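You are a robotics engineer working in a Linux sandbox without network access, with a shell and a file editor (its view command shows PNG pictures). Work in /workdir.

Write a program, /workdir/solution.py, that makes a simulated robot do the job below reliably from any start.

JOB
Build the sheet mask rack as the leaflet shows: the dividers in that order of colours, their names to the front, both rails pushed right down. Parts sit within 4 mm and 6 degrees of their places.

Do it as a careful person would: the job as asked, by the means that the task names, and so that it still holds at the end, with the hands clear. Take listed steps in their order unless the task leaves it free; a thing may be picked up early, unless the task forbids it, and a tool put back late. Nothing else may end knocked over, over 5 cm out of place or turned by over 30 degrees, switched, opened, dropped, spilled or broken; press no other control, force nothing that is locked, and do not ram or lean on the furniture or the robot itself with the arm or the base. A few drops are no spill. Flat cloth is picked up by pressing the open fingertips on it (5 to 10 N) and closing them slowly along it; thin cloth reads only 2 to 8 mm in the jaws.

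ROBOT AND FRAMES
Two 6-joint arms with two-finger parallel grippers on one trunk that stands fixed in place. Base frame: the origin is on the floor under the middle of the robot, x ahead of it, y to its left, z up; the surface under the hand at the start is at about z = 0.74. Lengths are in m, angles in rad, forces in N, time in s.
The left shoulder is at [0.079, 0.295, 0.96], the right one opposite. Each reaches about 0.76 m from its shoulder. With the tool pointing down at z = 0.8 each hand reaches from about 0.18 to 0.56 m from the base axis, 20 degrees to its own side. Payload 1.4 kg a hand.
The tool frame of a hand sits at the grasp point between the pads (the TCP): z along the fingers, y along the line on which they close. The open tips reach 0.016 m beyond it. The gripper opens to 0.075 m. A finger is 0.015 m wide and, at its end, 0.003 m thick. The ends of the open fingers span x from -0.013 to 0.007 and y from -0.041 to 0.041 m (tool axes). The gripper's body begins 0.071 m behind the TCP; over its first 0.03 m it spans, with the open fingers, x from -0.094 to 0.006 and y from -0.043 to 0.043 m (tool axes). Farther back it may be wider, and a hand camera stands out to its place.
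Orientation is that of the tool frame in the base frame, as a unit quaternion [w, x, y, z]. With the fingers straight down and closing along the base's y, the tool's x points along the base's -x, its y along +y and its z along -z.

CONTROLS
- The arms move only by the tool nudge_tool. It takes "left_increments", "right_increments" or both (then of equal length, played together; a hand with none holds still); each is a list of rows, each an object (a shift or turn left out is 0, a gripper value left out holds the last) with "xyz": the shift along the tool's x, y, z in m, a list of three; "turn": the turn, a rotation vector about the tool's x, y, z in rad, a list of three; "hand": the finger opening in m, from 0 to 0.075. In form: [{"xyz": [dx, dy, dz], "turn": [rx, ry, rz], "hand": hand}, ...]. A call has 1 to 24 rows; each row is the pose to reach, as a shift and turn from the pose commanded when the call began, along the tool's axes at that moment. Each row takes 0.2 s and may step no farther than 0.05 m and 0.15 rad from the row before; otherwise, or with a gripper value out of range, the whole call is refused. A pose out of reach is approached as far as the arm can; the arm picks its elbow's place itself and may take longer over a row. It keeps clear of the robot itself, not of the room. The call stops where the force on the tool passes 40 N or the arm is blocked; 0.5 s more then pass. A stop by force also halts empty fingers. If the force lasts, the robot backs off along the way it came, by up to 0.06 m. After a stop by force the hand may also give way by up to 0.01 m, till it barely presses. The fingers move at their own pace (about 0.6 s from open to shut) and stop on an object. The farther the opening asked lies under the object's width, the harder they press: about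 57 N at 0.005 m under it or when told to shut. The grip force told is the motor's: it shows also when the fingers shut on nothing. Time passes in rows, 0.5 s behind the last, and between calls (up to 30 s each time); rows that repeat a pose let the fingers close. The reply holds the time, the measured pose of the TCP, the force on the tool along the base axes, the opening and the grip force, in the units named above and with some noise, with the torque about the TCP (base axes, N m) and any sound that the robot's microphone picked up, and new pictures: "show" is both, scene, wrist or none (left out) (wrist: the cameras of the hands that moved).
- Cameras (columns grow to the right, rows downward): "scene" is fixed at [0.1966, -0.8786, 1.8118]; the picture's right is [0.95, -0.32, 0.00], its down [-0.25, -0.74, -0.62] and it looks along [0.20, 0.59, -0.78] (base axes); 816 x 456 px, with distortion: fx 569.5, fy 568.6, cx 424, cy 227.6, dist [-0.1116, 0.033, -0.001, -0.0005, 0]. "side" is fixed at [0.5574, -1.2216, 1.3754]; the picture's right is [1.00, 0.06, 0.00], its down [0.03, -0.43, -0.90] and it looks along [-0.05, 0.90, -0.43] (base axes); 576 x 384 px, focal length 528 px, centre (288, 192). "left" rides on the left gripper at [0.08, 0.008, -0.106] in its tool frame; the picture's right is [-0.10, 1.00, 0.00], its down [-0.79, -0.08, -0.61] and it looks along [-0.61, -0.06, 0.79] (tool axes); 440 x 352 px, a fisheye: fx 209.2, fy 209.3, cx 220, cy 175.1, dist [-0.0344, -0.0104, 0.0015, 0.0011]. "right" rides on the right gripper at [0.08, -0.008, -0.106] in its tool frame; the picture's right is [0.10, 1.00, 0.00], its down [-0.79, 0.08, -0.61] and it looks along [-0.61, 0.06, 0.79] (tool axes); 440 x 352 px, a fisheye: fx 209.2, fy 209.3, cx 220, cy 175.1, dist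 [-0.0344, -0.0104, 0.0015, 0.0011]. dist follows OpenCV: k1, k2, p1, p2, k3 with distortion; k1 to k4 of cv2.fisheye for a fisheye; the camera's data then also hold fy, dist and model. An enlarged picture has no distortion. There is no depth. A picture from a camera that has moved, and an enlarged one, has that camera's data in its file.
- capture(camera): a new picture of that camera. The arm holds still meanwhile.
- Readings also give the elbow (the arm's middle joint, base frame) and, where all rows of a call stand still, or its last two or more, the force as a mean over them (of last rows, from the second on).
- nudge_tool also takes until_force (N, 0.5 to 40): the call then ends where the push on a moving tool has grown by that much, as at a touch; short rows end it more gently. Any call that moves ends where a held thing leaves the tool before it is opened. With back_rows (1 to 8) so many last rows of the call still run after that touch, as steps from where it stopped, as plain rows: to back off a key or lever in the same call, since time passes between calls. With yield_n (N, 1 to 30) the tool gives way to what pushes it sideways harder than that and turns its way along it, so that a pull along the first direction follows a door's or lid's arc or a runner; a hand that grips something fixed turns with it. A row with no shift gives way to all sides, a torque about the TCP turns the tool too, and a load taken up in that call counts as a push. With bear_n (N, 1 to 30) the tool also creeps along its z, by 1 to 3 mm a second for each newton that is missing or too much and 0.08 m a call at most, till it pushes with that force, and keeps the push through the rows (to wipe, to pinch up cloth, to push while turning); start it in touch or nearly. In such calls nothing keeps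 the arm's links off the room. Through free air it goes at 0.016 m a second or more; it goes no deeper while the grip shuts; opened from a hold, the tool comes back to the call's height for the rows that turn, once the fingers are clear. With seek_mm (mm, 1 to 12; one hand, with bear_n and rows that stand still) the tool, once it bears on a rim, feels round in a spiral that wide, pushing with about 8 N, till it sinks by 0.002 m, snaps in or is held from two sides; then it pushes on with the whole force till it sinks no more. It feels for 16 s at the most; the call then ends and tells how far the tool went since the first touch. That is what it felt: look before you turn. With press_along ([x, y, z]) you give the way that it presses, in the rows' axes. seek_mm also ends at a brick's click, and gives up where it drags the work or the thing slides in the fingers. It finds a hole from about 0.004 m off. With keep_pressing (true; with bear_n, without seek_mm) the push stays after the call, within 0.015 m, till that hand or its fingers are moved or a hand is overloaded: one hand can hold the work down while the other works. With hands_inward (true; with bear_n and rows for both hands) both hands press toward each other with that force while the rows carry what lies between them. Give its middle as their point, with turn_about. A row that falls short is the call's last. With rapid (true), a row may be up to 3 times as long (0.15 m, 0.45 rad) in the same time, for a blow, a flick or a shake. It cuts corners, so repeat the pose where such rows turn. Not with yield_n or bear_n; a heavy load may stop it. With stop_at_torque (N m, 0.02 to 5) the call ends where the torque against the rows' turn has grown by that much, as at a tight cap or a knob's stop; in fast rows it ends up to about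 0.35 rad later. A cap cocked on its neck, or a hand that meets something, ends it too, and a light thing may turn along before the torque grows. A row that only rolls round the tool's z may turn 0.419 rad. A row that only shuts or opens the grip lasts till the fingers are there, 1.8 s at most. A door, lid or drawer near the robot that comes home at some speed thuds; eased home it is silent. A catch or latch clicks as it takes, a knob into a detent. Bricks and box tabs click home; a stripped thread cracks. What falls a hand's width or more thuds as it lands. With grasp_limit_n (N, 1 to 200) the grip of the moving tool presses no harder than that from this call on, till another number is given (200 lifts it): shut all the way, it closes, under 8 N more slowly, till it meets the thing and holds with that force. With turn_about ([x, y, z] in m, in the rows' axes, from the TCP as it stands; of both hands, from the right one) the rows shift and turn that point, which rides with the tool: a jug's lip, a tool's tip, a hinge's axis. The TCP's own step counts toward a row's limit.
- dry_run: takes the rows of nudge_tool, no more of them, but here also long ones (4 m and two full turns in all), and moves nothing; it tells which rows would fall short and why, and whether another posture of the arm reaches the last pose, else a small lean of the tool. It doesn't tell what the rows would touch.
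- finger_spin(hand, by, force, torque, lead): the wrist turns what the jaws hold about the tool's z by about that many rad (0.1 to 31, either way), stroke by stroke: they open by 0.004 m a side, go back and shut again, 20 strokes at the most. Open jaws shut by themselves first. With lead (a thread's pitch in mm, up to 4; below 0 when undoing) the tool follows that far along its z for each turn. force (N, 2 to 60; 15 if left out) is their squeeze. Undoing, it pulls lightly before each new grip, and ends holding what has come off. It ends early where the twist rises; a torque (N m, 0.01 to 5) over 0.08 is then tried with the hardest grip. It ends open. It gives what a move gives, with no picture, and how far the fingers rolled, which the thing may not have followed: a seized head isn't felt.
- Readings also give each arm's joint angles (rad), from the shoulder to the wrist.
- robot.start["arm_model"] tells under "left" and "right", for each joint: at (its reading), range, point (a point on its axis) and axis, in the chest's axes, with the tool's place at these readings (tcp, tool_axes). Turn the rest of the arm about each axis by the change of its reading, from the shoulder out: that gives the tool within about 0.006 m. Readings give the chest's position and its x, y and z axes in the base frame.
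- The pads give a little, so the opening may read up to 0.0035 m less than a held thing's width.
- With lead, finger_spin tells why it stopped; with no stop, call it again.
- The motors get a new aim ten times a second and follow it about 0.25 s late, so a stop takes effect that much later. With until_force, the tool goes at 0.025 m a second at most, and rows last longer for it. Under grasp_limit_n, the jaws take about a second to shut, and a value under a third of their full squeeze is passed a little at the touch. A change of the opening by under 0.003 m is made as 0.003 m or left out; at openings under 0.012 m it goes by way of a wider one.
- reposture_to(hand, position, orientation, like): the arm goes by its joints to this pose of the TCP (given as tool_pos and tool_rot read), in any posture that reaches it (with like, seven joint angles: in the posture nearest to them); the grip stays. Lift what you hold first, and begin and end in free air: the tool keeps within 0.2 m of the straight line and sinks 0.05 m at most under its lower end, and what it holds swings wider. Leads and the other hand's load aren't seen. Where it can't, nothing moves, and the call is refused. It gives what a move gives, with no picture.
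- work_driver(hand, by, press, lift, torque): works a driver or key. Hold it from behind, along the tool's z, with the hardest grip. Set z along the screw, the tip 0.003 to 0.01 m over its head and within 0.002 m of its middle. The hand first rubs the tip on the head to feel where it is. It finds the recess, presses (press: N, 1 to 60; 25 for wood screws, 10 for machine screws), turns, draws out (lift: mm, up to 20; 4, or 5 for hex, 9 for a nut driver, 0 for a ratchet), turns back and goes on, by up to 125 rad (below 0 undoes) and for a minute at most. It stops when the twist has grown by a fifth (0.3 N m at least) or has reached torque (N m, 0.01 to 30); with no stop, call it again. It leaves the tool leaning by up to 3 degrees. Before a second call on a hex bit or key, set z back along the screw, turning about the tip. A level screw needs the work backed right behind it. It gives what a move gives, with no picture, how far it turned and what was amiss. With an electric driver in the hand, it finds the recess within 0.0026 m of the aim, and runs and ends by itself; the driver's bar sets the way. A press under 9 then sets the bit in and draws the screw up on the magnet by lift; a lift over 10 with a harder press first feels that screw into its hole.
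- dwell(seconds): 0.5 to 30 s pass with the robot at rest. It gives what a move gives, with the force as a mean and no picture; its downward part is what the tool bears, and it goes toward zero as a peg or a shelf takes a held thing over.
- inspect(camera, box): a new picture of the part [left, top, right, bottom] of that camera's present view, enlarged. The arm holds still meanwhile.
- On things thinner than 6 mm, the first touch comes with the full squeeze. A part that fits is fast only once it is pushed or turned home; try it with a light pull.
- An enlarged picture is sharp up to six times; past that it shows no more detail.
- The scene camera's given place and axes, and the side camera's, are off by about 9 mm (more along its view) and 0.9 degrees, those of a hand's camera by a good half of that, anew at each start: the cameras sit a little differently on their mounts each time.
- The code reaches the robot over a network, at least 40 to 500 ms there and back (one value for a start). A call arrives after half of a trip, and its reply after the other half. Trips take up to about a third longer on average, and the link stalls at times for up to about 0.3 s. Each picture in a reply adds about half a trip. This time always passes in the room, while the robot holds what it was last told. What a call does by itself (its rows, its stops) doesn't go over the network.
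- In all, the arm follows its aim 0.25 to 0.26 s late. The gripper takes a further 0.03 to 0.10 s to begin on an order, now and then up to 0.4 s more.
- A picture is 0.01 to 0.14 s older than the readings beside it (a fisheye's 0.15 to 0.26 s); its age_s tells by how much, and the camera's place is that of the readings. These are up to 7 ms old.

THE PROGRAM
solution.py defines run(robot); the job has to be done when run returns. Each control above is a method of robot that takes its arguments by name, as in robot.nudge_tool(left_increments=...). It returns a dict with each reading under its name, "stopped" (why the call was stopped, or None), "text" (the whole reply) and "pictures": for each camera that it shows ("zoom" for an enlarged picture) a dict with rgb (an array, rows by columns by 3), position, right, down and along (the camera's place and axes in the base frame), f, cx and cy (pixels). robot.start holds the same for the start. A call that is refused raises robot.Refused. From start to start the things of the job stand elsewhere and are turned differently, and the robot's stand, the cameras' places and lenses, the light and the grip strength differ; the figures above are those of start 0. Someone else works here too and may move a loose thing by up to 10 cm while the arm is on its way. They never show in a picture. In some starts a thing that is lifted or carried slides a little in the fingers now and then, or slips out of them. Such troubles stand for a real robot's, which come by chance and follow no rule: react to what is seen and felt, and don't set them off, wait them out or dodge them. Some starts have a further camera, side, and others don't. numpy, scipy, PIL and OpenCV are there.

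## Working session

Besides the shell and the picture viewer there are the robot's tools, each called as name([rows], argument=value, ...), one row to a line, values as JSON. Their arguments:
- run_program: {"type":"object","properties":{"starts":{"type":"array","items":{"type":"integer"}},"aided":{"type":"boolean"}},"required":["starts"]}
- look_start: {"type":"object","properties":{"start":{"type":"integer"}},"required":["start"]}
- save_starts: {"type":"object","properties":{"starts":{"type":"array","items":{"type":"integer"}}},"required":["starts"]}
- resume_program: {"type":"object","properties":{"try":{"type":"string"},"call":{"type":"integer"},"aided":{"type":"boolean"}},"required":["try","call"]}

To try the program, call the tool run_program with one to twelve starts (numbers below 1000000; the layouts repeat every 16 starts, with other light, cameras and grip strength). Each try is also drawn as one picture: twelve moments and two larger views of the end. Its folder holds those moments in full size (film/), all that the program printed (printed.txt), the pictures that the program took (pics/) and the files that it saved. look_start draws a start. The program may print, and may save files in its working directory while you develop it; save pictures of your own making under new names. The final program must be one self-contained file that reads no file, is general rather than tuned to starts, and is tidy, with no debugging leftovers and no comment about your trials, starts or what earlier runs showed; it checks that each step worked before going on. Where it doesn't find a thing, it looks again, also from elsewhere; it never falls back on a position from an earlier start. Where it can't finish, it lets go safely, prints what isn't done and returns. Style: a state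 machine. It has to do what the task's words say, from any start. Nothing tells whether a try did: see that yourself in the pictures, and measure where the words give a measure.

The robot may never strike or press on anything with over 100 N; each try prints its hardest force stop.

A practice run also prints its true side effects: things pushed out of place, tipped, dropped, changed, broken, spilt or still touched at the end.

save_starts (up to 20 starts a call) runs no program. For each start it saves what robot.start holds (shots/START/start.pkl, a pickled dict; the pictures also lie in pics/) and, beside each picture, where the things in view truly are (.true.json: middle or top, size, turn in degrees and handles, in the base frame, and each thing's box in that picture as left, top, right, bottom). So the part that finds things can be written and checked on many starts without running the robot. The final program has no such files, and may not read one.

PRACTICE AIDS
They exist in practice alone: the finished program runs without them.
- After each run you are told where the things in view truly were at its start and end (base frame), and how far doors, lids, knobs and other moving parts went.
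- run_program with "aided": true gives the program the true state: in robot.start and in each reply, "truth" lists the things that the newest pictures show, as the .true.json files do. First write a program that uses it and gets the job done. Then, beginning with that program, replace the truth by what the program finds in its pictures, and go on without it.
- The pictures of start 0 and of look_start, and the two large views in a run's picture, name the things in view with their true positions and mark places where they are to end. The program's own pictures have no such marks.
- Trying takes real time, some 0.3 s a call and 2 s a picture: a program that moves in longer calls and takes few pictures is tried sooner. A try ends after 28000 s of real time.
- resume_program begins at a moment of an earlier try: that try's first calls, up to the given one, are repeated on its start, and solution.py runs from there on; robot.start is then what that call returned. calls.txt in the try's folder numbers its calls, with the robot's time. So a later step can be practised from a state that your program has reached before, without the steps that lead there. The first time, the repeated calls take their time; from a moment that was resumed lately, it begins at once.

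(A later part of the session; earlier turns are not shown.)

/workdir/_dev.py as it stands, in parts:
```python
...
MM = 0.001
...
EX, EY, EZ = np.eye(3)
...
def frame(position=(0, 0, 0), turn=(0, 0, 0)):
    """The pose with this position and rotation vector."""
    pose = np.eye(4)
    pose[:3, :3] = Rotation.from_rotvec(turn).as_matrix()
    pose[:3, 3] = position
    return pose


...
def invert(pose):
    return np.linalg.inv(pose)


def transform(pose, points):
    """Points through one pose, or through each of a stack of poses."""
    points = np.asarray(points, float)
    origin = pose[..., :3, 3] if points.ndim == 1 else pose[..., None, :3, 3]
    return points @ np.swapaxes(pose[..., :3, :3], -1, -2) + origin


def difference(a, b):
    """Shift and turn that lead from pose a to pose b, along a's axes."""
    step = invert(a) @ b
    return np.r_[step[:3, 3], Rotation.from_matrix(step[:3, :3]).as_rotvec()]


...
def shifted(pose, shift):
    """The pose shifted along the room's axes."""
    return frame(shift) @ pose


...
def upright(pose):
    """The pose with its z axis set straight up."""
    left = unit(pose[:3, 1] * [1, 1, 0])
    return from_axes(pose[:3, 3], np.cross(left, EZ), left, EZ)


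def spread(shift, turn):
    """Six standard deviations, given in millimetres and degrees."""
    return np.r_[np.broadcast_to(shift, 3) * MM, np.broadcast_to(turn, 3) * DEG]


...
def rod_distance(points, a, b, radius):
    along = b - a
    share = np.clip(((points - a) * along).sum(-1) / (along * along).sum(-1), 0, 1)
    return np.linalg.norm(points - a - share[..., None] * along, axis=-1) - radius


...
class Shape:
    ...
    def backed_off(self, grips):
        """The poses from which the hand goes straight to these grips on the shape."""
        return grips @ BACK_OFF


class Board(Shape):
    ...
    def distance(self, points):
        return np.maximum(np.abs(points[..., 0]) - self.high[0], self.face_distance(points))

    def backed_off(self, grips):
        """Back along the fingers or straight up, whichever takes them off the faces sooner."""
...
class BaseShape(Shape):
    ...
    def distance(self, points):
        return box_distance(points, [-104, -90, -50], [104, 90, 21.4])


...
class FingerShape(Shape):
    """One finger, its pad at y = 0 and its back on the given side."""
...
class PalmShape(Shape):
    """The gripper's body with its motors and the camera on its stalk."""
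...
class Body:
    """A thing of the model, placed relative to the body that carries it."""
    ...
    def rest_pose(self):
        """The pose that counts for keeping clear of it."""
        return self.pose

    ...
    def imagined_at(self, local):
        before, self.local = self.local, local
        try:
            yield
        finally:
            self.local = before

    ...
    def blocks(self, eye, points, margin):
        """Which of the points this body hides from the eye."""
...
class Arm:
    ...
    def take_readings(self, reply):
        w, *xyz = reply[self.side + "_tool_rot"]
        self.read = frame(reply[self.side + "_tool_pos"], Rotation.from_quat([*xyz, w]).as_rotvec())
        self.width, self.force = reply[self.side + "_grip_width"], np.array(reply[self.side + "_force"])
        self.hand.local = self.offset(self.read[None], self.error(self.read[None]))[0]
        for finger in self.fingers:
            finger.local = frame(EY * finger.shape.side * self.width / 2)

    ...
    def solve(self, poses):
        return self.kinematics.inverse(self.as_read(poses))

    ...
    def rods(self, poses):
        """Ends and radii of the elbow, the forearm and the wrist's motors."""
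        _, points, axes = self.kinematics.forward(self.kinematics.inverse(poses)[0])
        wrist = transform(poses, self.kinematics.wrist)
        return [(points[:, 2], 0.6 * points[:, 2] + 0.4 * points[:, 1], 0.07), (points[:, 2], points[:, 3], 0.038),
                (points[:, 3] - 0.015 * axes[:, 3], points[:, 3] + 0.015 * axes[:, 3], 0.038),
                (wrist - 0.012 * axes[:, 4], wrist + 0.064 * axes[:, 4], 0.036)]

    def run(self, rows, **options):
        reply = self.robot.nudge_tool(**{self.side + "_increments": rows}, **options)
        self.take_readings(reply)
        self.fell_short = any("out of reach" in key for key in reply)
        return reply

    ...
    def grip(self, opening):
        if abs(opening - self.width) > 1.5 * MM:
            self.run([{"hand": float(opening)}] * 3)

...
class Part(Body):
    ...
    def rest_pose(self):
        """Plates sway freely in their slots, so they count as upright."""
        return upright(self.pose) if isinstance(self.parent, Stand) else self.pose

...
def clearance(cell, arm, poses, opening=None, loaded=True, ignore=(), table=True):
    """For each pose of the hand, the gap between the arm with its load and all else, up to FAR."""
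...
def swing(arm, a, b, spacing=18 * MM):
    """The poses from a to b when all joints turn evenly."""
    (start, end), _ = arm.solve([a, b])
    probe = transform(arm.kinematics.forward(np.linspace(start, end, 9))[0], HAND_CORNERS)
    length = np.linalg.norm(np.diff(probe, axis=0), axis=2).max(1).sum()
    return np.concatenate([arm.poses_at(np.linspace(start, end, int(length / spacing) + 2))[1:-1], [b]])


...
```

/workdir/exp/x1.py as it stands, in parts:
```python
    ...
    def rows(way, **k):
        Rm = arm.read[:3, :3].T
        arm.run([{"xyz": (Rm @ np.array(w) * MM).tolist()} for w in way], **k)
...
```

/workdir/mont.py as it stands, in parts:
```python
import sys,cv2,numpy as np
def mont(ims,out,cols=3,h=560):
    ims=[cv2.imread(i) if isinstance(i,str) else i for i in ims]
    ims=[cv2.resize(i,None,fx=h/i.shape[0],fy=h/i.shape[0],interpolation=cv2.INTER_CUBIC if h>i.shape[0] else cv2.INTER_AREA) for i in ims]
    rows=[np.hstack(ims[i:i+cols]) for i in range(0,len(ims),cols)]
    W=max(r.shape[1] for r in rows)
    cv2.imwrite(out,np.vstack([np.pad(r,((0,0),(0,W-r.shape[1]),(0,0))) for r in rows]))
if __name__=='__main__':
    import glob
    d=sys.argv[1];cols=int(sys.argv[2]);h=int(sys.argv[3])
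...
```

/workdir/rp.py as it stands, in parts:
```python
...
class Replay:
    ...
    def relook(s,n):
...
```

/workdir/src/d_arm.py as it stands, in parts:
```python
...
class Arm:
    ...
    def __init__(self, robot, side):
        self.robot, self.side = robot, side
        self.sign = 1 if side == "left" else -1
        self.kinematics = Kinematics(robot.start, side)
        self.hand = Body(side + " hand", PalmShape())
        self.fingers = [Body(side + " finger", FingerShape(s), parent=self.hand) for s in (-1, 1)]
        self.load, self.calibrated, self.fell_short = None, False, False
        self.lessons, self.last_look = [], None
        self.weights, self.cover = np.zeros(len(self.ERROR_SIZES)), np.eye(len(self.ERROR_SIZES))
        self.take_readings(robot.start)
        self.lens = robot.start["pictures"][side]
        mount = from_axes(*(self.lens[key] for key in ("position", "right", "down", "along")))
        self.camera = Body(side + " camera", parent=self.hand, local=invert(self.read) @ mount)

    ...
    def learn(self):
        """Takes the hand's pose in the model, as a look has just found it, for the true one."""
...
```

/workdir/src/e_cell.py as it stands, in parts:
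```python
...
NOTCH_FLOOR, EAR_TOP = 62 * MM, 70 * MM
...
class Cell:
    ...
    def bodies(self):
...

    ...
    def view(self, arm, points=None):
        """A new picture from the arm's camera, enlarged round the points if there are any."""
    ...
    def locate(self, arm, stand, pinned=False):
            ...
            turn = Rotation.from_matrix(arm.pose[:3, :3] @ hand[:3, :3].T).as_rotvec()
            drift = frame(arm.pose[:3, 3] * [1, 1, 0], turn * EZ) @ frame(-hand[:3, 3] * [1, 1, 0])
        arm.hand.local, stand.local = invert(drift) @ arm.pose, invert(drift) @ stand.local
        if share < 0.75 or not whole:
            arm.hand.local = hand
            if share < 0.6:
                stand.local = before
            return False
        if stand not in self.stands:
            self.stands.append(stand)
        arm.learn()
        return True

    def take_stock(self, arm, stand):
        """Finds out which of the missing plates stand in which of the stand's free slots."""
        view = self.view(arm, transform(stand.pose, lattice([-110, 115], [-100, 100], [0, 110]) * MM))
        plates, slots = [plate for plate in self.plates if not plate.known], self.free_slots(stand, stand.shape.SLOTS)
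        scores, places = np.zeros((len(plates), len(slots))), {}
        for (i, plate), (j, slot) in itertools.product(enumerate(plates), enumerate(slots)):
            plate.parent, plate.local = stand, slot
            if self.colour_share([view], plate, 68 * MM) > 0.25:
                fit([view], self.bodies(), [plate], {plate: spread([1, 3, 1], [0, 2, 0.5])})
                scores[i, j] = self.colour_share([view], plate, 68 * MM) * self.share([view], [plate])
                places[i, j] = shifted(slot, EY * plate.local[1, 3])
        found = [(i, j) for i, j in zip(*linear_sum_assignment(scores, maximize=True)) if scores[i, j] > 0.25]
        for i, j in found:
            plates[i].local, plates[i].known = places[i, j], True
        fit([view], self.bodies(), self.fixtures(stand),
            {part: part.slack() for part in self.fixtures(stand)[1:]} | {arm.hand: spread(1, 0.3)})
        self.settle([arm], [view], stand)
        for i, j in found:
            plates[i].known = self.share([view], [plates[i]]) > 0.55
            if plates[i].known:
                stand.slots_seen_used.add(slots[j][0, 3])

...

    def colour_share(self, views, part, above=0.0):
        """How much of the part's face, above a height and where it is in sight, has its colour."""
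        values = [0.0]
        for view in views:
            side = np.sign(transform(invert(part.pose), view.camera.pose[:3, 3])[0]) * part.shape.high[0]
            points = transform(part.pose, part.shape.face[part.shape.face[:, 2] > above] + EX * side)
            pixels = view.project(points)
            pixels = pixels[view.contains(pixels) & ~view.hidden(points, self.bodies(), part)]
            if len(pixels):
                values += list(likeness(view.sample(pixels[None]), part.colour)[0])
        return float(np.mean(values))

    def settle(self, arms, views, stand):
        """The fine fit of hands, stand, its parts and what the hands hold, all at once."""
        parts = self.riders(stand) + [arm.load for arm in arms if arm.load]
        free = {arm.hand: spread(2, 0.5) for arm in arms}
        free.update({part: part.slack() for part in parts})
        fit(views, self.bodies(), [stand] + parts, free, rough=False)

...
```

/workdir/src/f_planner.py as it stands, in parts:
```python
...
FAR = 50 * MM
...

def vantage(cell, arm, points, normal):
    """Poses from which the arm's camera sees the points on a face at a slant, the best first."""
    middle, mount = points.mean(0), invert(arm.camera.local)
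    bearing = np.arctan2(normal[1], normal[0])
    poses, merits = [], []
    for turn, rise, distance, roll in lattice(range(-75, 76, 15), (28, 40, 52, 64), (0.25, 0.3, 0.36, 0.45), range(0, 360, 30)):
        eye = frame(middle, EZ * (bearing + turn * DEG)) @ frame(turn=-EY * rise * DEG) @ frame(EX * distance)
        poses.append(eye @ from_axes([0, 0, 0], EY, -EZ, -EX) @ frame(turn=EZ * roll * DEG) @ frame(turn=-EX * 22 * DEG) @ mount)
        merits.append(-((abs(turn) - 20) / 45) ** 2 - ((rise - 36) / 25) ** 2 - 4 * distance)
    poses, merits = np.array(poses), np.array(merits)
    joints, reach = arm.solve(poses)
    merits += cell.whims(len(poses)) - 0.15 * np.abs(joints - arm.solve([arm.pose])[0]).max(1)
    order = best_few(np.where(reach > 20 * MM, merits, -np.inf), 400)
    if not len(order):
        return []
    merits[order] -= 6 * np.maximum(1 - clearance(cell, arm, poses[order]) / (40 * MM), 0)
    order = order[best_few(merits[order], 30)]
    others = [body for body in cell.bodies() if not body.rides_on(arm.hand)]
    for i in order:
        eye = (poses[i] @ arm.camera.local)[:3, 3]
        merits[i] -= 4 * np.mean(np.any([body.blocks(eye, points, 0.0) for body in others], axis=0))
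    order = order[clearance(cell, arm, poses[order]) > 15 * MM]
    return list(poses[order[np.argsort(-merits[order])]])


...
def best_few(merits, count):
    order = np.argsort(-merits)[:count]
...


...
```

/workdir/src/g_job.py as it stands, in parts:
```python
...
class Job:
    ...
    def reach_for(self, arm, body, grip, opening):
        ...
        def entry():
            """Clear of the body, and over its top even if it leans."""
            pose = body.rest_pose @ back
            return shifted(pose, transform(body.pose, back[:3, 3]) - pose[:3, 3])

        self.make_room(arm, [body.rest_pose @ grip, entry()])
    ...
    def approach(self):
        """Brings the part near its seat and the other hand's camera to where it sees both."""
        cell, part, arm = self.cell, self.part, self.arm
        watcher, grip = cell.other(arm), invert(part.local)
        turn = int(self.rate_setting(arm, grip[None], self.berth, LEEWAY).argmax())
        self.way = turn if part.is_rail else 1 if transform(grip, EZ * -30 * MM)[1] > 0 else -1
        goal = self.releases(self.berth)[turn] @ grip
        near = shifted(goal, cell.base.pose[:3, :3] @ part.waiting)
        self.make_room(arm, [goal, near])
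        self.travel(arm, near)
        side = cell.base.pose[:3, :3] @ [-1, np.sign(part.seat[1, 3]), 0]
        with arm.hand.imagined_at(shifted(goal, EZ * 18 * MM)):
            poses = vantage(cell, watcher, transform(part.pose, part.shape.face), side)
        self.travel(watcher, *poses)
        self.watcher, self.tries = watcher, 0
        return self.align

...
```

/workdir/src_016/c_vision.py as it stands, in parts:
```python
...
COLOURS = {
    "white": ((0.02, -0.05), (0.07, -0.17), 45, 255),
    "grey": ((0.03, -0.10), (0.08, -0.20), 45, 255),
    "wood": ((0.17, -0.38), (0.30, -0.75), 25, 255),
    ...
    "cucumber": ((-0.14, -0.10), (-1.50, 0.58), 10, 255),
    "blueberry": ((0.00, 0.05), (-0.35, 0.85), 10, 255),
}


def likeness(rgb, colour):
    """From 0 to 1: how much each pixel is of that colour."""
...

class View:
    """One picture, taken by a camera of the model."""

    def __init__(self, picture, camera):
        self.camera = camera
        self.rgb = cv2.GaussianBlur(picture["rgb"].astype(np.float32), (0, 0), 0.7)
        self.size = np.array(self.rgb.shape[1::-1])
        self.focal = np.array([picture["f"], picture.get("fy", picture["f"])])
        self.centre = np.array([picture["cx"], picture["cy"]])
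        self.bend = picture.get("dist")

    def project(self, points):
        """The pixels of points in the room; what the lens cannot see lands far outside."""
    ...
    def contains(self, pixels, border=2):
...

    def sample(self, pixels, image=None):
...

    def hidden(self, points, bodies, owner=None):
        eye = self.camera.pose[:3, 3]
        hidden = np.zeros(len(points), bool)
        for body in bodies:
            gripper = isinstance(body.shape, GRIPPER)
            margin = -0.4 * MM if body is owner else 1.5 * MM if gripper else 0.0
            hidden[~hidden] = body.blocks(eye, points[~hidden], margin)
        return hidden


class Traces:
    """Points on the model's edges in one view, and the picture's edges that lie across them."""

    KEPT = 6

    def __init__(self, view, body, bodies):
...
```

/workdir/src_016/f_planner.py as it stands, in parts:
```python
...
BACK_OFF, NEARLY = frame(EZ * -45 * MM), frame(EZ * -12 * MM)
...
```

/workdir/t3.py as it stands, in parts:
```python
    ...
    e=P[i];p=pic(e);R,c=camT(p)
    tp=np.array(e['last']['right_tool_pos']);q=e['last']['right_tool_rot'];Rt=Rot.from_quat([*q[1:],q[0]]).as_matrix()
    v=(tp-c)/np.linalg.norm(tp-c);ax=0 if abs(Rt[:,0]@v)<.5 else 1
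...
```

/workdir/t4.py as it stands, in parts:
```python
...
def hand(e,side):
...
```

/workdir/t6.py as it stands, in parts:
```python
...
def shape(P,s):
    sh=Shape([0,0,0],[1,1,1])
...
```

```bash
cd /workdir; cat > t21.py <<'EOF'
import rp
from rp import *
R=Replay('018_start10')
R.relook(31);j=R.job;c=R.cell;arm=j.arm;body=j.part;grip=j.grasp
back=body.shape.backed_off(grip[None])[0]
pose=body.rest_pose@back;e=shifted(pose,transform(body.pose,back[:3,3])-pose[:3,3])
print('arm',arm.pose[:3,3],'entry',e[:3,3],'grip',(body.rest_pose@grip)[:3,3])
print('reach',arm.solve([arm.pose,e,body.rest_pose@back,body.rest_pose@grip])[1]/MM)
print('gap',clearance(c,arm,[arm.pose,e,body.rest_pose@back,body.rest_pose@grip])/MM)
print(difference(upright(body.pose),body.pose)/spread(1,1))
d=swing(arm,arm.pose,e);print(clearance(c,arm,d)/MM,arm.solve(d)[1]/MM)
print(arm.solve([arm.pose,e])[0])
EOF
OMP_NUM_THREADS=1 python3 t21.py; grep -n "other arm\|clear of" -B6 -A3 runs/018_start2/trace.txt runs/018_start5/trace.txt | cut -c1-220
```

```text
arm [ 0.5  -0.43  0.94] entry [ 0.55 -0.45  0.9 ] grip [ 0.54 -0.45  0.83]
reach [27.83 -3.63 11.02 33.56]
gap [48.99  9.87 13.1  13.1 ]
[0.   0.   0.   0.   2.31 0.  ]
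[41.18 32.   21.52  9.87] [19.9  12.01  4.12 -3.63]
[[-0.2   0.72  0.99  1.39  1.59 -1.65]
 [-0.21  1.06  0.52  1.52  1.59 -1.67]]
runs/018_start2/trace.txt-172-355 t693 cpu142 PICK left rail right y-19 z30 h-1 l+20
runs/018_start2/trace.txt-173-      360 look ok Ltray 2.6/0.2 Rhand 2.8/1.4 [r 146 0.94]
runs/018_start2/trace.txt-174-      362 look ok Ltray 0.2/0.0 Rhand 0.5/0.2 [r 139 0.94]
runs/018_start2/trace.txt-175-      364 look ok Ltray 1.2/0.0 Rhand 1.5/0.4 [r 118 0.94]
runs/018_start2/trace.txt-176-368 t724 cpu143 CARRY left rail right y-20 z31 h-1 l+20
runs/018_start2/trace.txt-177-368 t724 cpu144 APPROACH left rail right y-20 z31 h-1 l+20
runs/018_start2/trace.txt:178:   call 371   (['left hand out of reach, approached as far as the arm can'], 'row 3 (row 3: the arm would meet the other arm; short by 0.009 m and 0.017 rad)') 
runs/018_start2/trace.txt-179-371 t736 cpu145 ALIGN left rail right y-20 z31 h-1 l+20
runs/018_start2/trace.txt-180-      373 look ok base 1.2/0.1 Rhand 1.4/0.1 Lhand 3.1/0.4 load 2.0/1.1 [l 420 0.85] (135 0.98) [r 553 0.96] (70 0.95) off [  24.75    3.16   52.06  -20.66    1.28 -178.72] sway 4.8 5.0 4.9 
runs/018_start2/trace.txt-181-      377 look ok base 0.9/0.4 Rhand 0.6/0.3 Lhand 1.1/0.4 load 0.2/0.3 [l 459 0.87] (128 0.96) [r 564 0.95] (70 0.97) off [  2.25  -5.9   24.91  21.73  -0.42 178.57] sway 4.5 4.8 4.8 4.9 5.
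--
runs/018_start5/trace.txt-130-      280 look ok Rtray 0.7/0.2 Rhand 0.7/0.3 [r 266 0.96]
runs/018_start5/trace.txt-131-      282 look ok Rtray 0.4/0.1 Rhand 0.3/0.1 [r 309 0.94]
runs/018_start5/trace.txt-132-286 t591 cpu120 CARRY aloe divider right y+30 z66 h-1 l-30
runs/018_start5/trace.txt-133-286 t591 cpu120 APPROACH aloe divider right y+30 z66 h-1 l-30
runs/018_start5/trace.txt-134-290 t607 cpu122 ALIGN aloe divider right y+30 z66 h-1 l-30
runs/018_start5/trace.txt-135-      292 look ok base 1.1/0.2 Rhand 2.4/0.8 Lhand 7.2/0.7 load 2.1/0.4 [l 256 0.95] (127 0.89) [r 558 0.96] (85 0.89) off [-23.25  -0.3   45.7   -0.35  -0.28   0.61]
runs/018_start5/trace.txt:136:   call 293   (['right hand out of reach, approached as far as the arm can'], 'row 3 (row 3: the arm would meet the other arm; short by 0.01 m and 0.017 rad)') 
runs/018_start5/trace.txt:137:   call 294   (['right hand out of reach, approached as far as the arm can'], 'row 1 (row 1: the arm would meet the other arm; short by 0.008 m and 0.017 rad)') 
runs/018_start5/trace.txt-138-align: the right arm does not reach the aloe divider's place
runs/018_start5/trace.txt-139-294 t613 cpu125 RECOVER aloe divider right y+30 z68 h-1 l-30
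runs/018_start5/trace.txt-140-299 t629 cpu126 SURVEY aloe divider right y+30 z68 h-1 l-30
```

```bash
cd /workdir; cat > t22.py <<'EOF'
import rp,sys
from rp import *
def parts(arm,pose):
    out={}
    out['palm']=(PalmShape(),pose)
    for s in(-1,1): out['f%d'%s]=(FingerShape(s),pose@frame(EY*s*arm.width/2))
    return out
def gaps(c,read=True):
    A,B=c.arms['right'],c.arms['left'];res={}
    P={a:(a.read if read else a.pose) for a in(A,B)}
    for a,b in((A,B),(B,A)):
        for n,(s,p) in parts(a,P[a]).items():
            for m,(t,q) in parts(b,P[b]).items():
                res[a.side[0]+n,b.side[0]+m]=s.distance(transform(invert(p)@q,t.surface)).min()
            for k,(u,v,r) in enumerate(b.rods(P[b][None])):
                res[a.side[0]+n,b.side[0]+'rod%d'%k]=(s.distance(transform(invert(p),np.linspace(u[0],v[0],12)))-r).min()
    for i,(u,v,r) in enumerate(A.rods(P[A][None])):
        for k,(x,y,s) in enumerate(B.rods(P[B][None])):
            res['rrod%d'%i,'lrod%d'%k]=(rod_distance(np.linspace(u[0],v[0],12),x[0],y[0],s)-r).min()
    return sorted(res.items(),key=lambda x:x[1])[:3]
for run in sys.argv[1:]:
    R=Replay(run);c=R.cell;rows=[]
    for n,(name,kw,r) in sorted(R.log['calls'].items()):
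        if name!='nudge_tool': continue
        if np.linalg.norm(np.subtract(r['left_tool_pos'],r['right_tool_pos']))>.4: continue
        for a in c.arms.values(): a.take_readings(r)
        hit=[r[k] for k in r if 'out of reach' in k]
        g=gaps(c)
        rows.append((g[0][1],n,hit,g))
    rows.sort(key=lambda x:x[0]);seen=set()
    for g0,n,hit,g in rows:
        key=(g[0][0],n//15)
        if hit or (g0<.03 and key not in seen): print(run,n,'HIT' if hit else '',[(k,round(v/MM)) for k,v in g])
        seen.add(key)
EOF
OMP_NUM_THREADS=1 python3 t22.py 018_start5 018_start2 018_start15 018_start1 017_start6 016_start12
```

```text
018_start5 254  [(('rf1', 'lpalm'), 5), (('lpalm', 'rf1'), 7), (('rf-1', 'lpalm'), 16)]
018_start5 400  [(('lf-1', 'rrod3'), 8), (('lf-1', 'rrod2'), 35), (('lf-1', 'rpalm'), 37)]
018_start5 290  [(('lf-1', 'rrod1'), 9), (('lf1', 'rrod1'), 17), (('lf1', 'rrod2'), 33)]
018_start5 325  [(('lf-1', 'rrod0'), 12), (('lf-1', 'rrod1'), 34), (('lf1', 'rrod1'), 64)]
018_start5 43  [(('lf-1', 'rpalm'), 13), (('rpalm', 'lf-1'), 14), (('rf-1', 'lf-1'), 26)]
018_start5 314  [(('lf-1', 'rrod0'), 14), (('lf-1', 'rrod1'), 30), (('lf1', 'rrod2'), 53)]
018_start5 293 HIT [(('lf-1', 'rrod1'), 17), (('lf1', 'rrod1'), 23), (('lf-1', 'rrod0'), 36)]
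018_start5 294 HIT [(('lf-1', 'rrod1'), 17), (('lf1', 'rrod1'), 23), (('lf-1', 'rrod0'), 36)]
018_start5 150  [(('lf-1', 'rrod3'), 21), (('lf1', 'rrod3'), 37), (('lf-1', 'rpalm'), 41)]
018_start5 147  [(('lf-1', 'rrod3'), 21), (('lf1', 'rrod3'), 37), (('lf-1', 'rpalm'), 42)]
018_start5 129  [(('lf-1', 'rrod3'), 21), (('lf1', 'rrod3'), 43), (('lf-1', 'rpalm'), 44)]
018_start5 357  [(('rf1', 'lpalm'), 24), (('lpalm', 'rf1'), 25), (('lf-1', 'rf1'), 35)]
018_start5 265  [(('rf1', 'lrod3'), 24), (('lpalm', 'rf1'), 36), (('lpalm', 'rf-1'), 36)]
018_start5 389  [(('lf-1', 'rrod3'), 24), (('lf-1', 'rpalm'), 40), (('lf-1', 'rrod2'), 46)]
018_start5 311  [(('lf-1', 'rrod1'), 25), (('lf-1', 'rrod0'), 28), (('lf-1', 'rrod2'), 31)]
018_start5 55  [(('lf-1', 'rrod0'), 26), (('lf-1', 'rrod3'), 27), (('lf-1', 'rrod2'), 43)]
018_start5 85  [(('lf-1', 'rf-1'), 26), (('lf1', 'rf-1'), 26), (('lf-1', 'rf1'), 27)]
018_start5 125  [(('rpalm', 'lf-1'), 27), (('lf-1', 'rpalm'), 29), (('lf1', 'rpalm'), 29)]
018_start5 234  [(('lf-1', 'rpalm'), 27), (('rpalm', 'lf-1'), 38), (('lf1', 'rpalm'), 59)]
018_start5 53  [(('lf-1', 'rrod3'), 27), (('lf-1', 'rrod0'), 32), (('lf-1', 'rrod2'), 42)]
018_start5 81  [(('lf1', 'rf-1'), 27), (('lf-1', 'rf-1'), 27), (('lf1', 'rf1'), 27)]
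018_start5 356  [(('rf1', 'lrod3'), 29), (('rf1', 'lpalm'), 39), (('rf-1', 'lpalm'), 40)]
018_start5 261  [(('lpalm', 'rf1'), 30), (('rf1', 'lrod3'), 31), (('rf-1', 'lpalm'), 32)]
018_start2 81  [(('lf-1', 'rrod0'), 16), (('lf-1', 'rrod1'), 45), (('lf1', 'rrod1'), 56)]
018_start2 147  [(('lf-1', 'rf1'), 18), (('lf1', 'rf1'), 18), (('rf1', 'lf-1'), 20)]
018_start2 149  [(('rf-1', 'lf-1'), 19), (('rf1', 'lf-1'), 19), (('lf-1', 'rf1'), 19)]
018_start2 148  [(('lf1', 'rf1'), 19), (('lf-1', 'rf1'), 19), (('rf-1', 'lf-1'), 19)]
018_start2 74  [(('lf-1', 'rrod0'), 19), (('lf-1', 'rrod1'), 51), (('lf1', 'rrod1'), 74)]
018_start2 339  [(('lf-1', 'rrod0'), 23), (('lf-1', 'rrod2'), 37), (('lf-1', 'rrod1'), 43)]
018_start2 336  [(('lf-1', 'rrod3'), 24), (('lf-1', 'rrod0'), 35), (('lf1', 'rrod3'), 47)]
018_start2 351  [(('lf-1', 'rrod0'), 25), (('lf-1', 'rrod2'), 39), (('lf-1', 'rrod1'), 46)]
018_start2 371 HIT [(('rpalm', 'lf-1'), 28), (('lf-1', 'rpalm'), 28), (('rf1', 'lf-1'), 35)]
018_start2 422  [(('lf-1', 'rrod3'), 30), (('lf-1', 'rrod0'), 45), (('lpalm', 'rrod0'), 51)]
018_start15 415  [(('lf-1', 'rrod3'), 2), (('lpalm', 'rrod2'), 22), (('lf1', 'rrod3'), 22)]
018_start15 428  [(('lf-1', 'rrod3'), 3), (('lpalm', 'rrod2'), 21), (('lf-1', 'rrod2'), 22)]
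018_start15 57  [(('lf-1', 'rrod3'), 4), (('lf-1', 'rrod2'), 13), (('lf-1', 'rrod1'), 27)]
018_start15 71  [(('lf-1', 'rrod2'), 4), (('lf-1', 'rrod1'), 15), (('lf-1', 'rrod3'), 25)]
018_start15 435  [(('lf-1', 'rrod3'), 10), (('lpalm', 'rrod2'), 16), (('lf-1', 'rrod2'), 19)]
018_start15 75  [(('lf-1', 'rrod3'), 18), (('lf-1', 'rpalm'), 29), (('lf-1', 'rrod2'), 32)]
018_start15 326  [(('lf-1', 'rpalm'), 19), (('rpalm', 'lf-1'), 25), (('lf1', 'rpalm'), 29)]
018_start15 339  [(('lf-1', 'rrod3'), 22), (('lf-1', 'rpalm'), 40), (('lf1', 'rrod3'), 47)]
018_start15 305  [(('lf-1', 'rpalm'), 27), (('rf1', 'lf-1'), 33), (('lf-1', 'rf1'), 35)]
018_start15 212  [(('lf-1', 'rf1'), 28), (('lf1', 'rf1'), 28), (('lf-1', 'rf-1'), 28)]
018_start15 132  [(('rf1', 'lpalm'), 28), (('rf-1', 'lpalm'), 29), (('lpalm', 'rf1'), 29)]
018_start15 133  [(('rf-1', 'lpalm'), 28), (('rf1', 'lpalm'), 28), (('lpalm', 'rf1'), 29)]
018_start15 208  [(('lf1', 'rf1'), 29), (('lf-1', 'rf1'), 29), (('lf1', 'rf-1'), 31)]
018_start15 211  [(('lf1', 'rf1'), 29), (('lf-1', 'rf1'), 29), (('lf1', 'rf-1'), 29)]
018_start15 215  [(('rf1', 'lf-1'), 29), (('lf-1', 'rf1'), 34), (('lf-1', 'rpalm'), 34)]
018_start15 289  [(('lf-1', 'rf1'), 29), (('lf1', 'rf1'), 29), (('lf-1', 'rf-1'), 30)]
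018_start15 202  [(('rf-1', 'lrod0'), 29), (('rpalm', 'lrod0'), 72), (('rf-1', 'lpalm'), 73)]
018_start15 225  [(('lf-1', 'rpalm'), 30), (('rf1', 'lf-1'), 32), (('rpalm', 'lf-1'), 36)]
018_start1 271  [(('lpalm', 'rf1'), 13), (('rf1', 'lpalm'), 13), (('lf-1', 'rf1'), 23)]
018_start1 304  [(('lf-1', 'rpalm'), 14), (('rpalm', 'lf-1'), 15), (('rf1', 'lf-1'), 27)]
018_start1 39  [(('lf-1', 'rrod3'), 24), (('lf-1', 'rrod2'), 42), (('lf-1', 'rpalm'), 44)]
018_start1 284  [(('rf1', 'lpalm'), 25), (('lf-1', 'rf1'), 30), (('lpalm', 'rf1'), 36)]
018_start1 117  [(('lf1', 'rf-1'), 26), (('lf-1', 'rf-1'), 26), (('lf1', 'rf1'), 26)]
018_start1 52  [(('lf-1', 'rrod3'), 29), (('lf-1', 'rrod2'), 33), (('lf-1', 'rrod1'), 43)]
017_start6 428 HIT [(('rf1', 'lrod2'), 0), (('rf1', 'lrod3'), 4), (('rf1', 'lrod1'), 10)]
017_start6 451 HIT [(('rf1', 'lrod3'), 3), (('rf-1', 'lrod3'), 19), (('rpalm', 'lrod3'), 30)]
017_start6 452 HIT [(('rf1', 'lrod3'), 3), (('rf-1', 'lrod3'), 19), (('rpalm', 'lrod3'), 30)]
017_start6 450 HIT [(('rf1', 'lrod3'), 3), (('rf-1', 'lrod3'), 19), (('rpalm', 'lrod3'), 29)]
017_start6 449 HIT [(('rf1', 'lrod3'), 3), (('rf-1', 'lrod3'), 19), (('rpalm', 'lrod3'), 29)]
017_start6 364  [(('lf-1', 'rrod0'), 14), (('lf-1', 'rrod2'), 35), (('lf-1', 'rrod3'), 38)]
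017_start6 361  [(('lf-1', 'rrod3'), 14), (('lf-1', 'rrod0'), 26), (('lf-1', 'rrod2'), 40)]
017_start6 383  [(('lf-1', 'rrod0'), 14), (('lf-1', 'rrod3'), 19), (('lpalm', 'rrod0'), 44)]
017_start6 325  [(('rf1', 'lpalm'), 16), (('lpalm', 'rf1'), 17), (('rf-1', 'lpalm'), 23)]
017_start6 401  [(('rf-1', 'lpalm'), 16), (('lpalm', 'rf-1'), 21), (('rf1', 'lpalm'), 24)]
017_start6 518  [(('lf-1', 'rrod3'), 19), (('lf1', 'rrod3'), 37), (('lf-1', 'rpalm'), 50)]
017_start6 63  [(('lf-1', 'rpalm'), 20), (('rf1', 'lf-1'), 24), (('rpalm', 'lf-1'), 25)]
017_start6 137  [(('rf1', 'lpalm'), 22), (('lpalm', 'rf1'), 22), (('rf-1', 'lpalm'), 26)]
017_start6 475  [(('rf1', 'lrod3'), 22), (('rf1', 'lpalm'), 38), (('lpalm', 'rf1'), 54)]
017_start6 446  [(('rf1', 'lpalm'), 26), (('rf1', 'lf-1'), 37), (('lf-1', 'rf1'), 38)]
017_start6 507  [(('lf-1', 'rrod3'), 27), (('rf1', 'lf1'), 55), (('lf1', 'rrod3'), 56)]
017_start6 254  [(('rf1', 'lf-1'), 27), (('lf-1', 'rpalm'), 29), (('rpalm', 'lf-1'), 35)]
017_start6 415  [(('rf1', 'lrod2'), 28), (('rf1', 'lrod1'), 31), (('rpalm', 'lrod1'), 35)]
017_start6 251  [(('lf-1', 'rpalm'), 28), (('rf1', 'lf-1'), 32), (('rpalm', 'lf-1'), 34)]
017_start6 412  [(('rf1', 'lrod3'), 29), (('rf-1', 'lpalm'), 33), (('rf1', 'lrod2'), 39)]
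017_start6 422  [(('rf1', 'lrod3'), 30), (('rf-1', 'lpalm'), 35), (('rf1', 'lrod2'), 41)]
016_start12 78  [(('lf-1', 'rrod0'), -9), (('lf-1', 'rrod1'), -4), (('lpalm', 'rrod0'), 26)]
016_start12 74  [(('lf-1', 'rrod0'), -2), (('lf-1', 'rrod1'), 8), (('lpalm', 'rrod0'), 36)]
016_start12 55  [(('lf-1', 'rrod0'), 0), (('lf-1', 'rrod1'), 13), (('lpalm', 'rrod0'), 42)]
016_start12 457  [(('rpalm', 'lf-1'), 4), (('lf-1', 'rpalm'), 10), (('rf1', 'lf-1'), 15)]
016_start12 391  [(('rpalm', 'lf-1'), 6), (('lf-1', 'rpalm'), 8), (('rf1', 'lf-1'), 16)]
016_start12 529  [(('lf-1', 'rrod3'), 6), (('lpalm', 'rrod0'), 34), (('lf-1', 'rpalm'), 53)]
016_start12 115  [(('lf-1', 'rpalm'), 7), (('rpalm', 'lf-1'), 14), (('lpalm', 'rpalm'), 17)]
016_start12 512  [(('lf-1', 'rrod3'), 8), (('lpalm', 'rrod0'), 32), (('lf-1', 'rrod0'), 57)]
016_start12 509  [(('lf-1', 'rrod3'), 9), (('lpalm', 'rrod0'), 33), (('lf-1', 'rrod0'), 57)]
016_start12 51  [(('lf-1', 'rrod1'), 12), (('lf-1', 'rrod0'), 13), (('lf-1', 'rrod2'), 24)]
016_start12 198  [(('lf-1', 'rpalm'), 13), (('rpalm', 'lf-1'), 13), (('rf1', 'lf-1'), 23)]
016_start12 370  [(('lf-1', 'rrod1'), 13), (('lf-1', 'rrod0'), 14), (('lf1', 'rrod1'), 25)]
016_start12 133  [(('lf-1', 'rpalm'), 14), (('rpalm', 'lf-1'), 24), (('lf1', 'rpalm'), 27)]
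016_start12 291  [(('lf-1', 'rpalm'), 14), (('rpalm', 'lf-1'), 24), (('lpalm', 'rpalm'), 47)]
016_start12 478  [(('lf-1', 'rpalm'), 14), (('rpalm', 'lf-1'), 22), (('rf1', 'lf-1'), 28)]
016_start12 545  [(('lf-1', 'rrod3'), 16), (('lpalm', 'rrod0'), 42), (('lf-1', 'rpalm'), 55)]
016_start12 363  [(('lf-1', 'rrod0'), 18), (('lf-1', 'rrod1'), 21), (('lf1', 'rrod1'), 34)]
016_start12 359  [(('lf-1', 'rrod1'), 19), (('lf-1', 'rrod2'), 23), (('lf1', 'rrod2'), 23)]
016_start12 50  [(('lf-1', 'rrod3'), 19), (('lf-1', 'rrod2'), 28), (('lf-1', 'rpalm'), 33)]
016_start12 551  [(('lpalm', 'rrod0'), 20), (('lf-1', 'rrod3'), 29), (('lf-1', 'rrod0'), 35)]
016_start12 251  [(('lf-1', 'rpalm'), 21), (('lf-1', 'rf1'), 22), (('rf1', 'lf-1'), 24)]
016_start12 440  [(('lf-1', 'rpalm'), 22), (('rpalm', 'lf-1'), 26), (('rf1', 'lf-1'), 34)]
016_start12 273  [(('lf-1', 'rpalm'), 23), (('lpalm', 'rpalm'), 26), (('rpalm', 'lf-1'), 29)]
016_start12 358  [(('lf-1', 'rrod3'), 24), (('lf-1', 'rpalm'), 34), (('lf-1', 'rrod2'), 36)]
016_start12 456  [(('lf-1', 'rpalm'), 26), (('rpalm', 'lf-1'), 31), (('rf1', 'lf-1'), 39)]
016_start12 480  [(('lf-1', 'rpalm'), 26), (('rpalm', 'lf-1'), 31), (('rf1', 'lf-1'), 44)]
016_start12 427  [(('rpalm', 'lf-1'), 26), (('lf-1', 'rpalm'), 31), (('lf1', 'rpalm'), 31)]
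016_start12 210  [(('lf-1', 'rpalm'), 27), (('rf1', 'lf-1'), 33), (('rpalm', 'lf-1'), 34)]
016_start12 154  [(('rf1', 'lf-1'), 28), (('rf-1', 'lf-1'), 28), (('rf1', 'lf1'), 28)]
016_start12 208  [(('lf-1', 'rrod3'), 28), (('rpalm', 'lf-1'), 42), (('rf1', 'lf-1'), 46)]
016_start12 414  [(('rpalm', 'lf-1'), 30), (('lf-1', 'rpalm'), 34), (('lf1', 'rpalm'), 34)]
```

```bash
cd /workdir; python3 - <<'EOF'
import re
def sub(f,a,b,n=1):
    s=open(f).read(); assert s.count(a)>=1,(f,a); s=s.replace(a,b,n); open(f,'w').write(s)
# white balance
sub('src/c_vision.py','''    "white": ((0.02, -0.05), (0.07, -0.17), 45, 255),
    "grey": ((0.03, -0.10), (0.08, -0.20), 45, 255),''','''    "white": ((-0.02, -0.02), (0.05, -0.15), 35, 255),
    "grey": ((0.02, -0.08), (0.06, -0.17), 45, 255),''')
sub('src/c_vision.py','''    "blueberry": ((0.00, 0.05), (-0.35, 0.85), 10, 255),
}
''','''    "blueberry": ((0.00, 0.05), (-0.35, 0.85), 10, 255),
}
TRAY_TINT = np.exp([0.06, 0.02, -0.08])
''')
sub('src/c_vision.py','''class View:
''','''class Camera(Body):
    """A camera on a hand; its gains take the colour cast out of its pictures."""

    gains = np.ones(3, np.float32)


class View:
''')
sub('src/c_vision.py','picture["rgb"].astype(np.float32), (0, 0), 0.7)','picture["rgb"] * camera.gains, (0, 0), 0.7)')
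sub('src/c_vision.py','''            hidden[~hidden] = body.blocks(eye, points[~hidden], margin)
        return hidden
''','''            hidden[~hidden] = body.blocks(eye, points[~hidden], margin)
        return hidden

    def colours(self, body, points, bodies):
        """The colours of those of a body's points that are in sight."""
        points = transform(body.pose, points)
        pixels = self.project(points)
        return self.sample(pixels[None])[0][self.contains(pixels) & ~self.hidden(points, bodies, body)]
''')
sub('src/d_arm.py','self.camera = Body(side + " camera"','self.camera = Camera(side + " camera"')
sub('src/e_cell.py','''        if stand not in self.stands:
            self.stands.append(stand)
        arm.learn()
        return True
''','''        if stand not in self.stands:
            self.stands.append(stand)
        if stand is not self.base:
            self.balance(view, stand)
        arm.learn()
        return True

    def balance(self, view, tray):
        """Sets the camera's gains so that the tray's floor has its usual tint."""
        colours = view.colours(tray, tray.shape.face, self.bodies())
        floor = np.median(colours[colours.mean(1) >= np.median(colours.mean(1))], axis=0)
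        view.camera.gains = view.camera.gains * (TRAY_TINT * floor.mean() / floor).astype(np.float32)
''')
s=open('src/e_cell.py').read()
a=s.index('    def colour_share(');b=s.index('    def settle(')
s=s[:a]+'''    def colour_share(self, view, plate):
        """How much of a plate's upper front, where it is in sight, has its colour."""
        face = plate.shape.face
        colours = view.colours(plate, face[face[:, 2] > EAR_TOP - 2 * MM] + EX * plate.shape.low[0], self.bodies())
        return likeness(colours, plate.colour).sum() / (len(colours) + 1)

'''+s[b:]
s=s.replace('self.colour_share([view], plate, 68 * MM)','self.colour_share(view, plate)')
open('src/e_cell.py','w').write(s)
# entry
sub('src/g_job.py','''            """Clear of the body, and over its top even if it leans."""
            pose = body.rest_pose @ back
            return shifted(pose, transform(body.pose, back[:3, 3]) - pose[:3, 3])
''','''            """Clear of the body and, as far as the arm reaches, over its top even if it leans."""
            pose = body.rest_pose @ back
            poses = [shifted(pose, share * (transform(body.pose, back[:3, 3]) - pose[:3, 3])) for share in (1, 0.5, 0)]
            return poses[np.argmax(np.minimum(arm.solve(poses)[1], 4 * MM))]
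''')
# vantage
sub('src/f_planner.py','''def vantage(cell, arm, points, normal):
    """Poses from which the arm's camera sees the points on a face at a slant, the best first."""
    middle, mount = points.mean(0), invert(arm.camera.local)
''','''def vantage(cell, arm, points, normal, visits=()):
    """Poses from which the arm's camera sees the points on a face at a slant, the best first.

    They keep clear of the other hand, also at the poses that it is to visit.
    """
    middle, mount, other = points.mean(0), invert(arm.camera.local), cell.other(arm)
''')
sub('src/f_planner.py','''    merits[order] -= 6 * np.maximum(1 - clearance(cell, arm, poses[order]) / (40 * MM), 0)
    order = order[best_few(merits[order], 30)]
''','''    gaps = np.full(len(order), FAR)
    for visit in (other.pose, *visits):
        with other.hand.imagined_at(visit):
            gaps = np.minimum(gaps, clearance(cell, arm, poses[order]))
    merits[order] -= np.where(gaps > 20 * MM, 7 * (1 - gaps / FAR), np.inf)
    order = order[best_few(merits[order], 30)]
''')
sub('src/f_planner.py','''    order = order[clearance(cell, arm, poses[order]) > 15 * MM]
''','')
sub('src/g_job.py','''            poses = vantage(cell, watcher, transform(part.pose, part.shape.face), side)
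''','''            poses = vantage(cell, watcher, transform(part.pose, part.shape.face), side, [near, goal @ BACK_OFF])
''')
EOF
OMP_NUM_THREADS=1 python3 rp.py 018_start7 15 18 21;  OMP_NUM_THREADS=1 python3 - <<'EOF'
import os,shutil
shutil.copy('/workdir/v/a.png','/workdir/v/b.png')
EOF
grep -h "locate" runs/018_start{2,15,5,1}/trace.txt | head -40
```

```text
15 cell.locate False
18 cell.locate False
21 cell.locate True
      5 locate ok base 71.2/0.8 Rhand 1.8/4.6 [r 513 0.99]
      8 locate ok Rtray 66.2/8.8 Rhand 2.1/1.0 [r 149 0.95]
      16 locate FAIL [l 424 0.36]
      19 locate FAIL [l 423 0.29]
      22 locate FAIL [l 374 0.46]
      25 locate FAIL [l 421 0.44]
      28 locate ok Lhand 9.2/4.0 [l 354 0.98]
      31 locate ok Ltray 69.7/0.8 Lhand 0.1/0.5 [l 196 0.94]
      4 locate ok base 67.7/10.0 Rhand 3.3/4.2 [r 443 0.99]
      7 locate ok Rtray 66.3/4.3 Rhand 1.4/1.5 [r 166 0.94]
      15 locate FAIL [l 480 0.13]
      18 locate FAIL [l 477 0.13]
      21 locate ok Lhand 29.2/6.0 [l 357 0.77]
      24 locate ok Ltray 67.0/0.3 Lhand 0.0/0.9 [l 171 0.95]
      4 locate ok base 39.7/0.5 Rhand 2.7/2.0 [r 528 0.99]
      7 locate FAIL Rtray 42.2/2.6 [r 155 0.86]
      10 locate ok Rtray 1.1/0.0 Rhand 1.8/0.2 [r 195 0.90]
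      18 locate ok Lhand 10.9/3.2 [l 379 0.97]
      21 locate FAIL Ltray 113.6/5.2 [l 117 0.67]
      24 locate ok Ltray 45.8/0.1 Lhand 1.9/0.6 [l 179 0.92]
      4 locate ok base 49.3/13.4 Rhand 2.6/4.0 [r 536 0.98]
      7 locate ok Rtray 57.1/4.6 Rhand 1.0/2.2 [r 209 0.93]
      16 locate ok Lhand 11.1/4.6 [l 472 0.99]
      19 locate ok Ltray 50.8/19.0 Lhand 6.5/1.5 [l 153 0.91]
```

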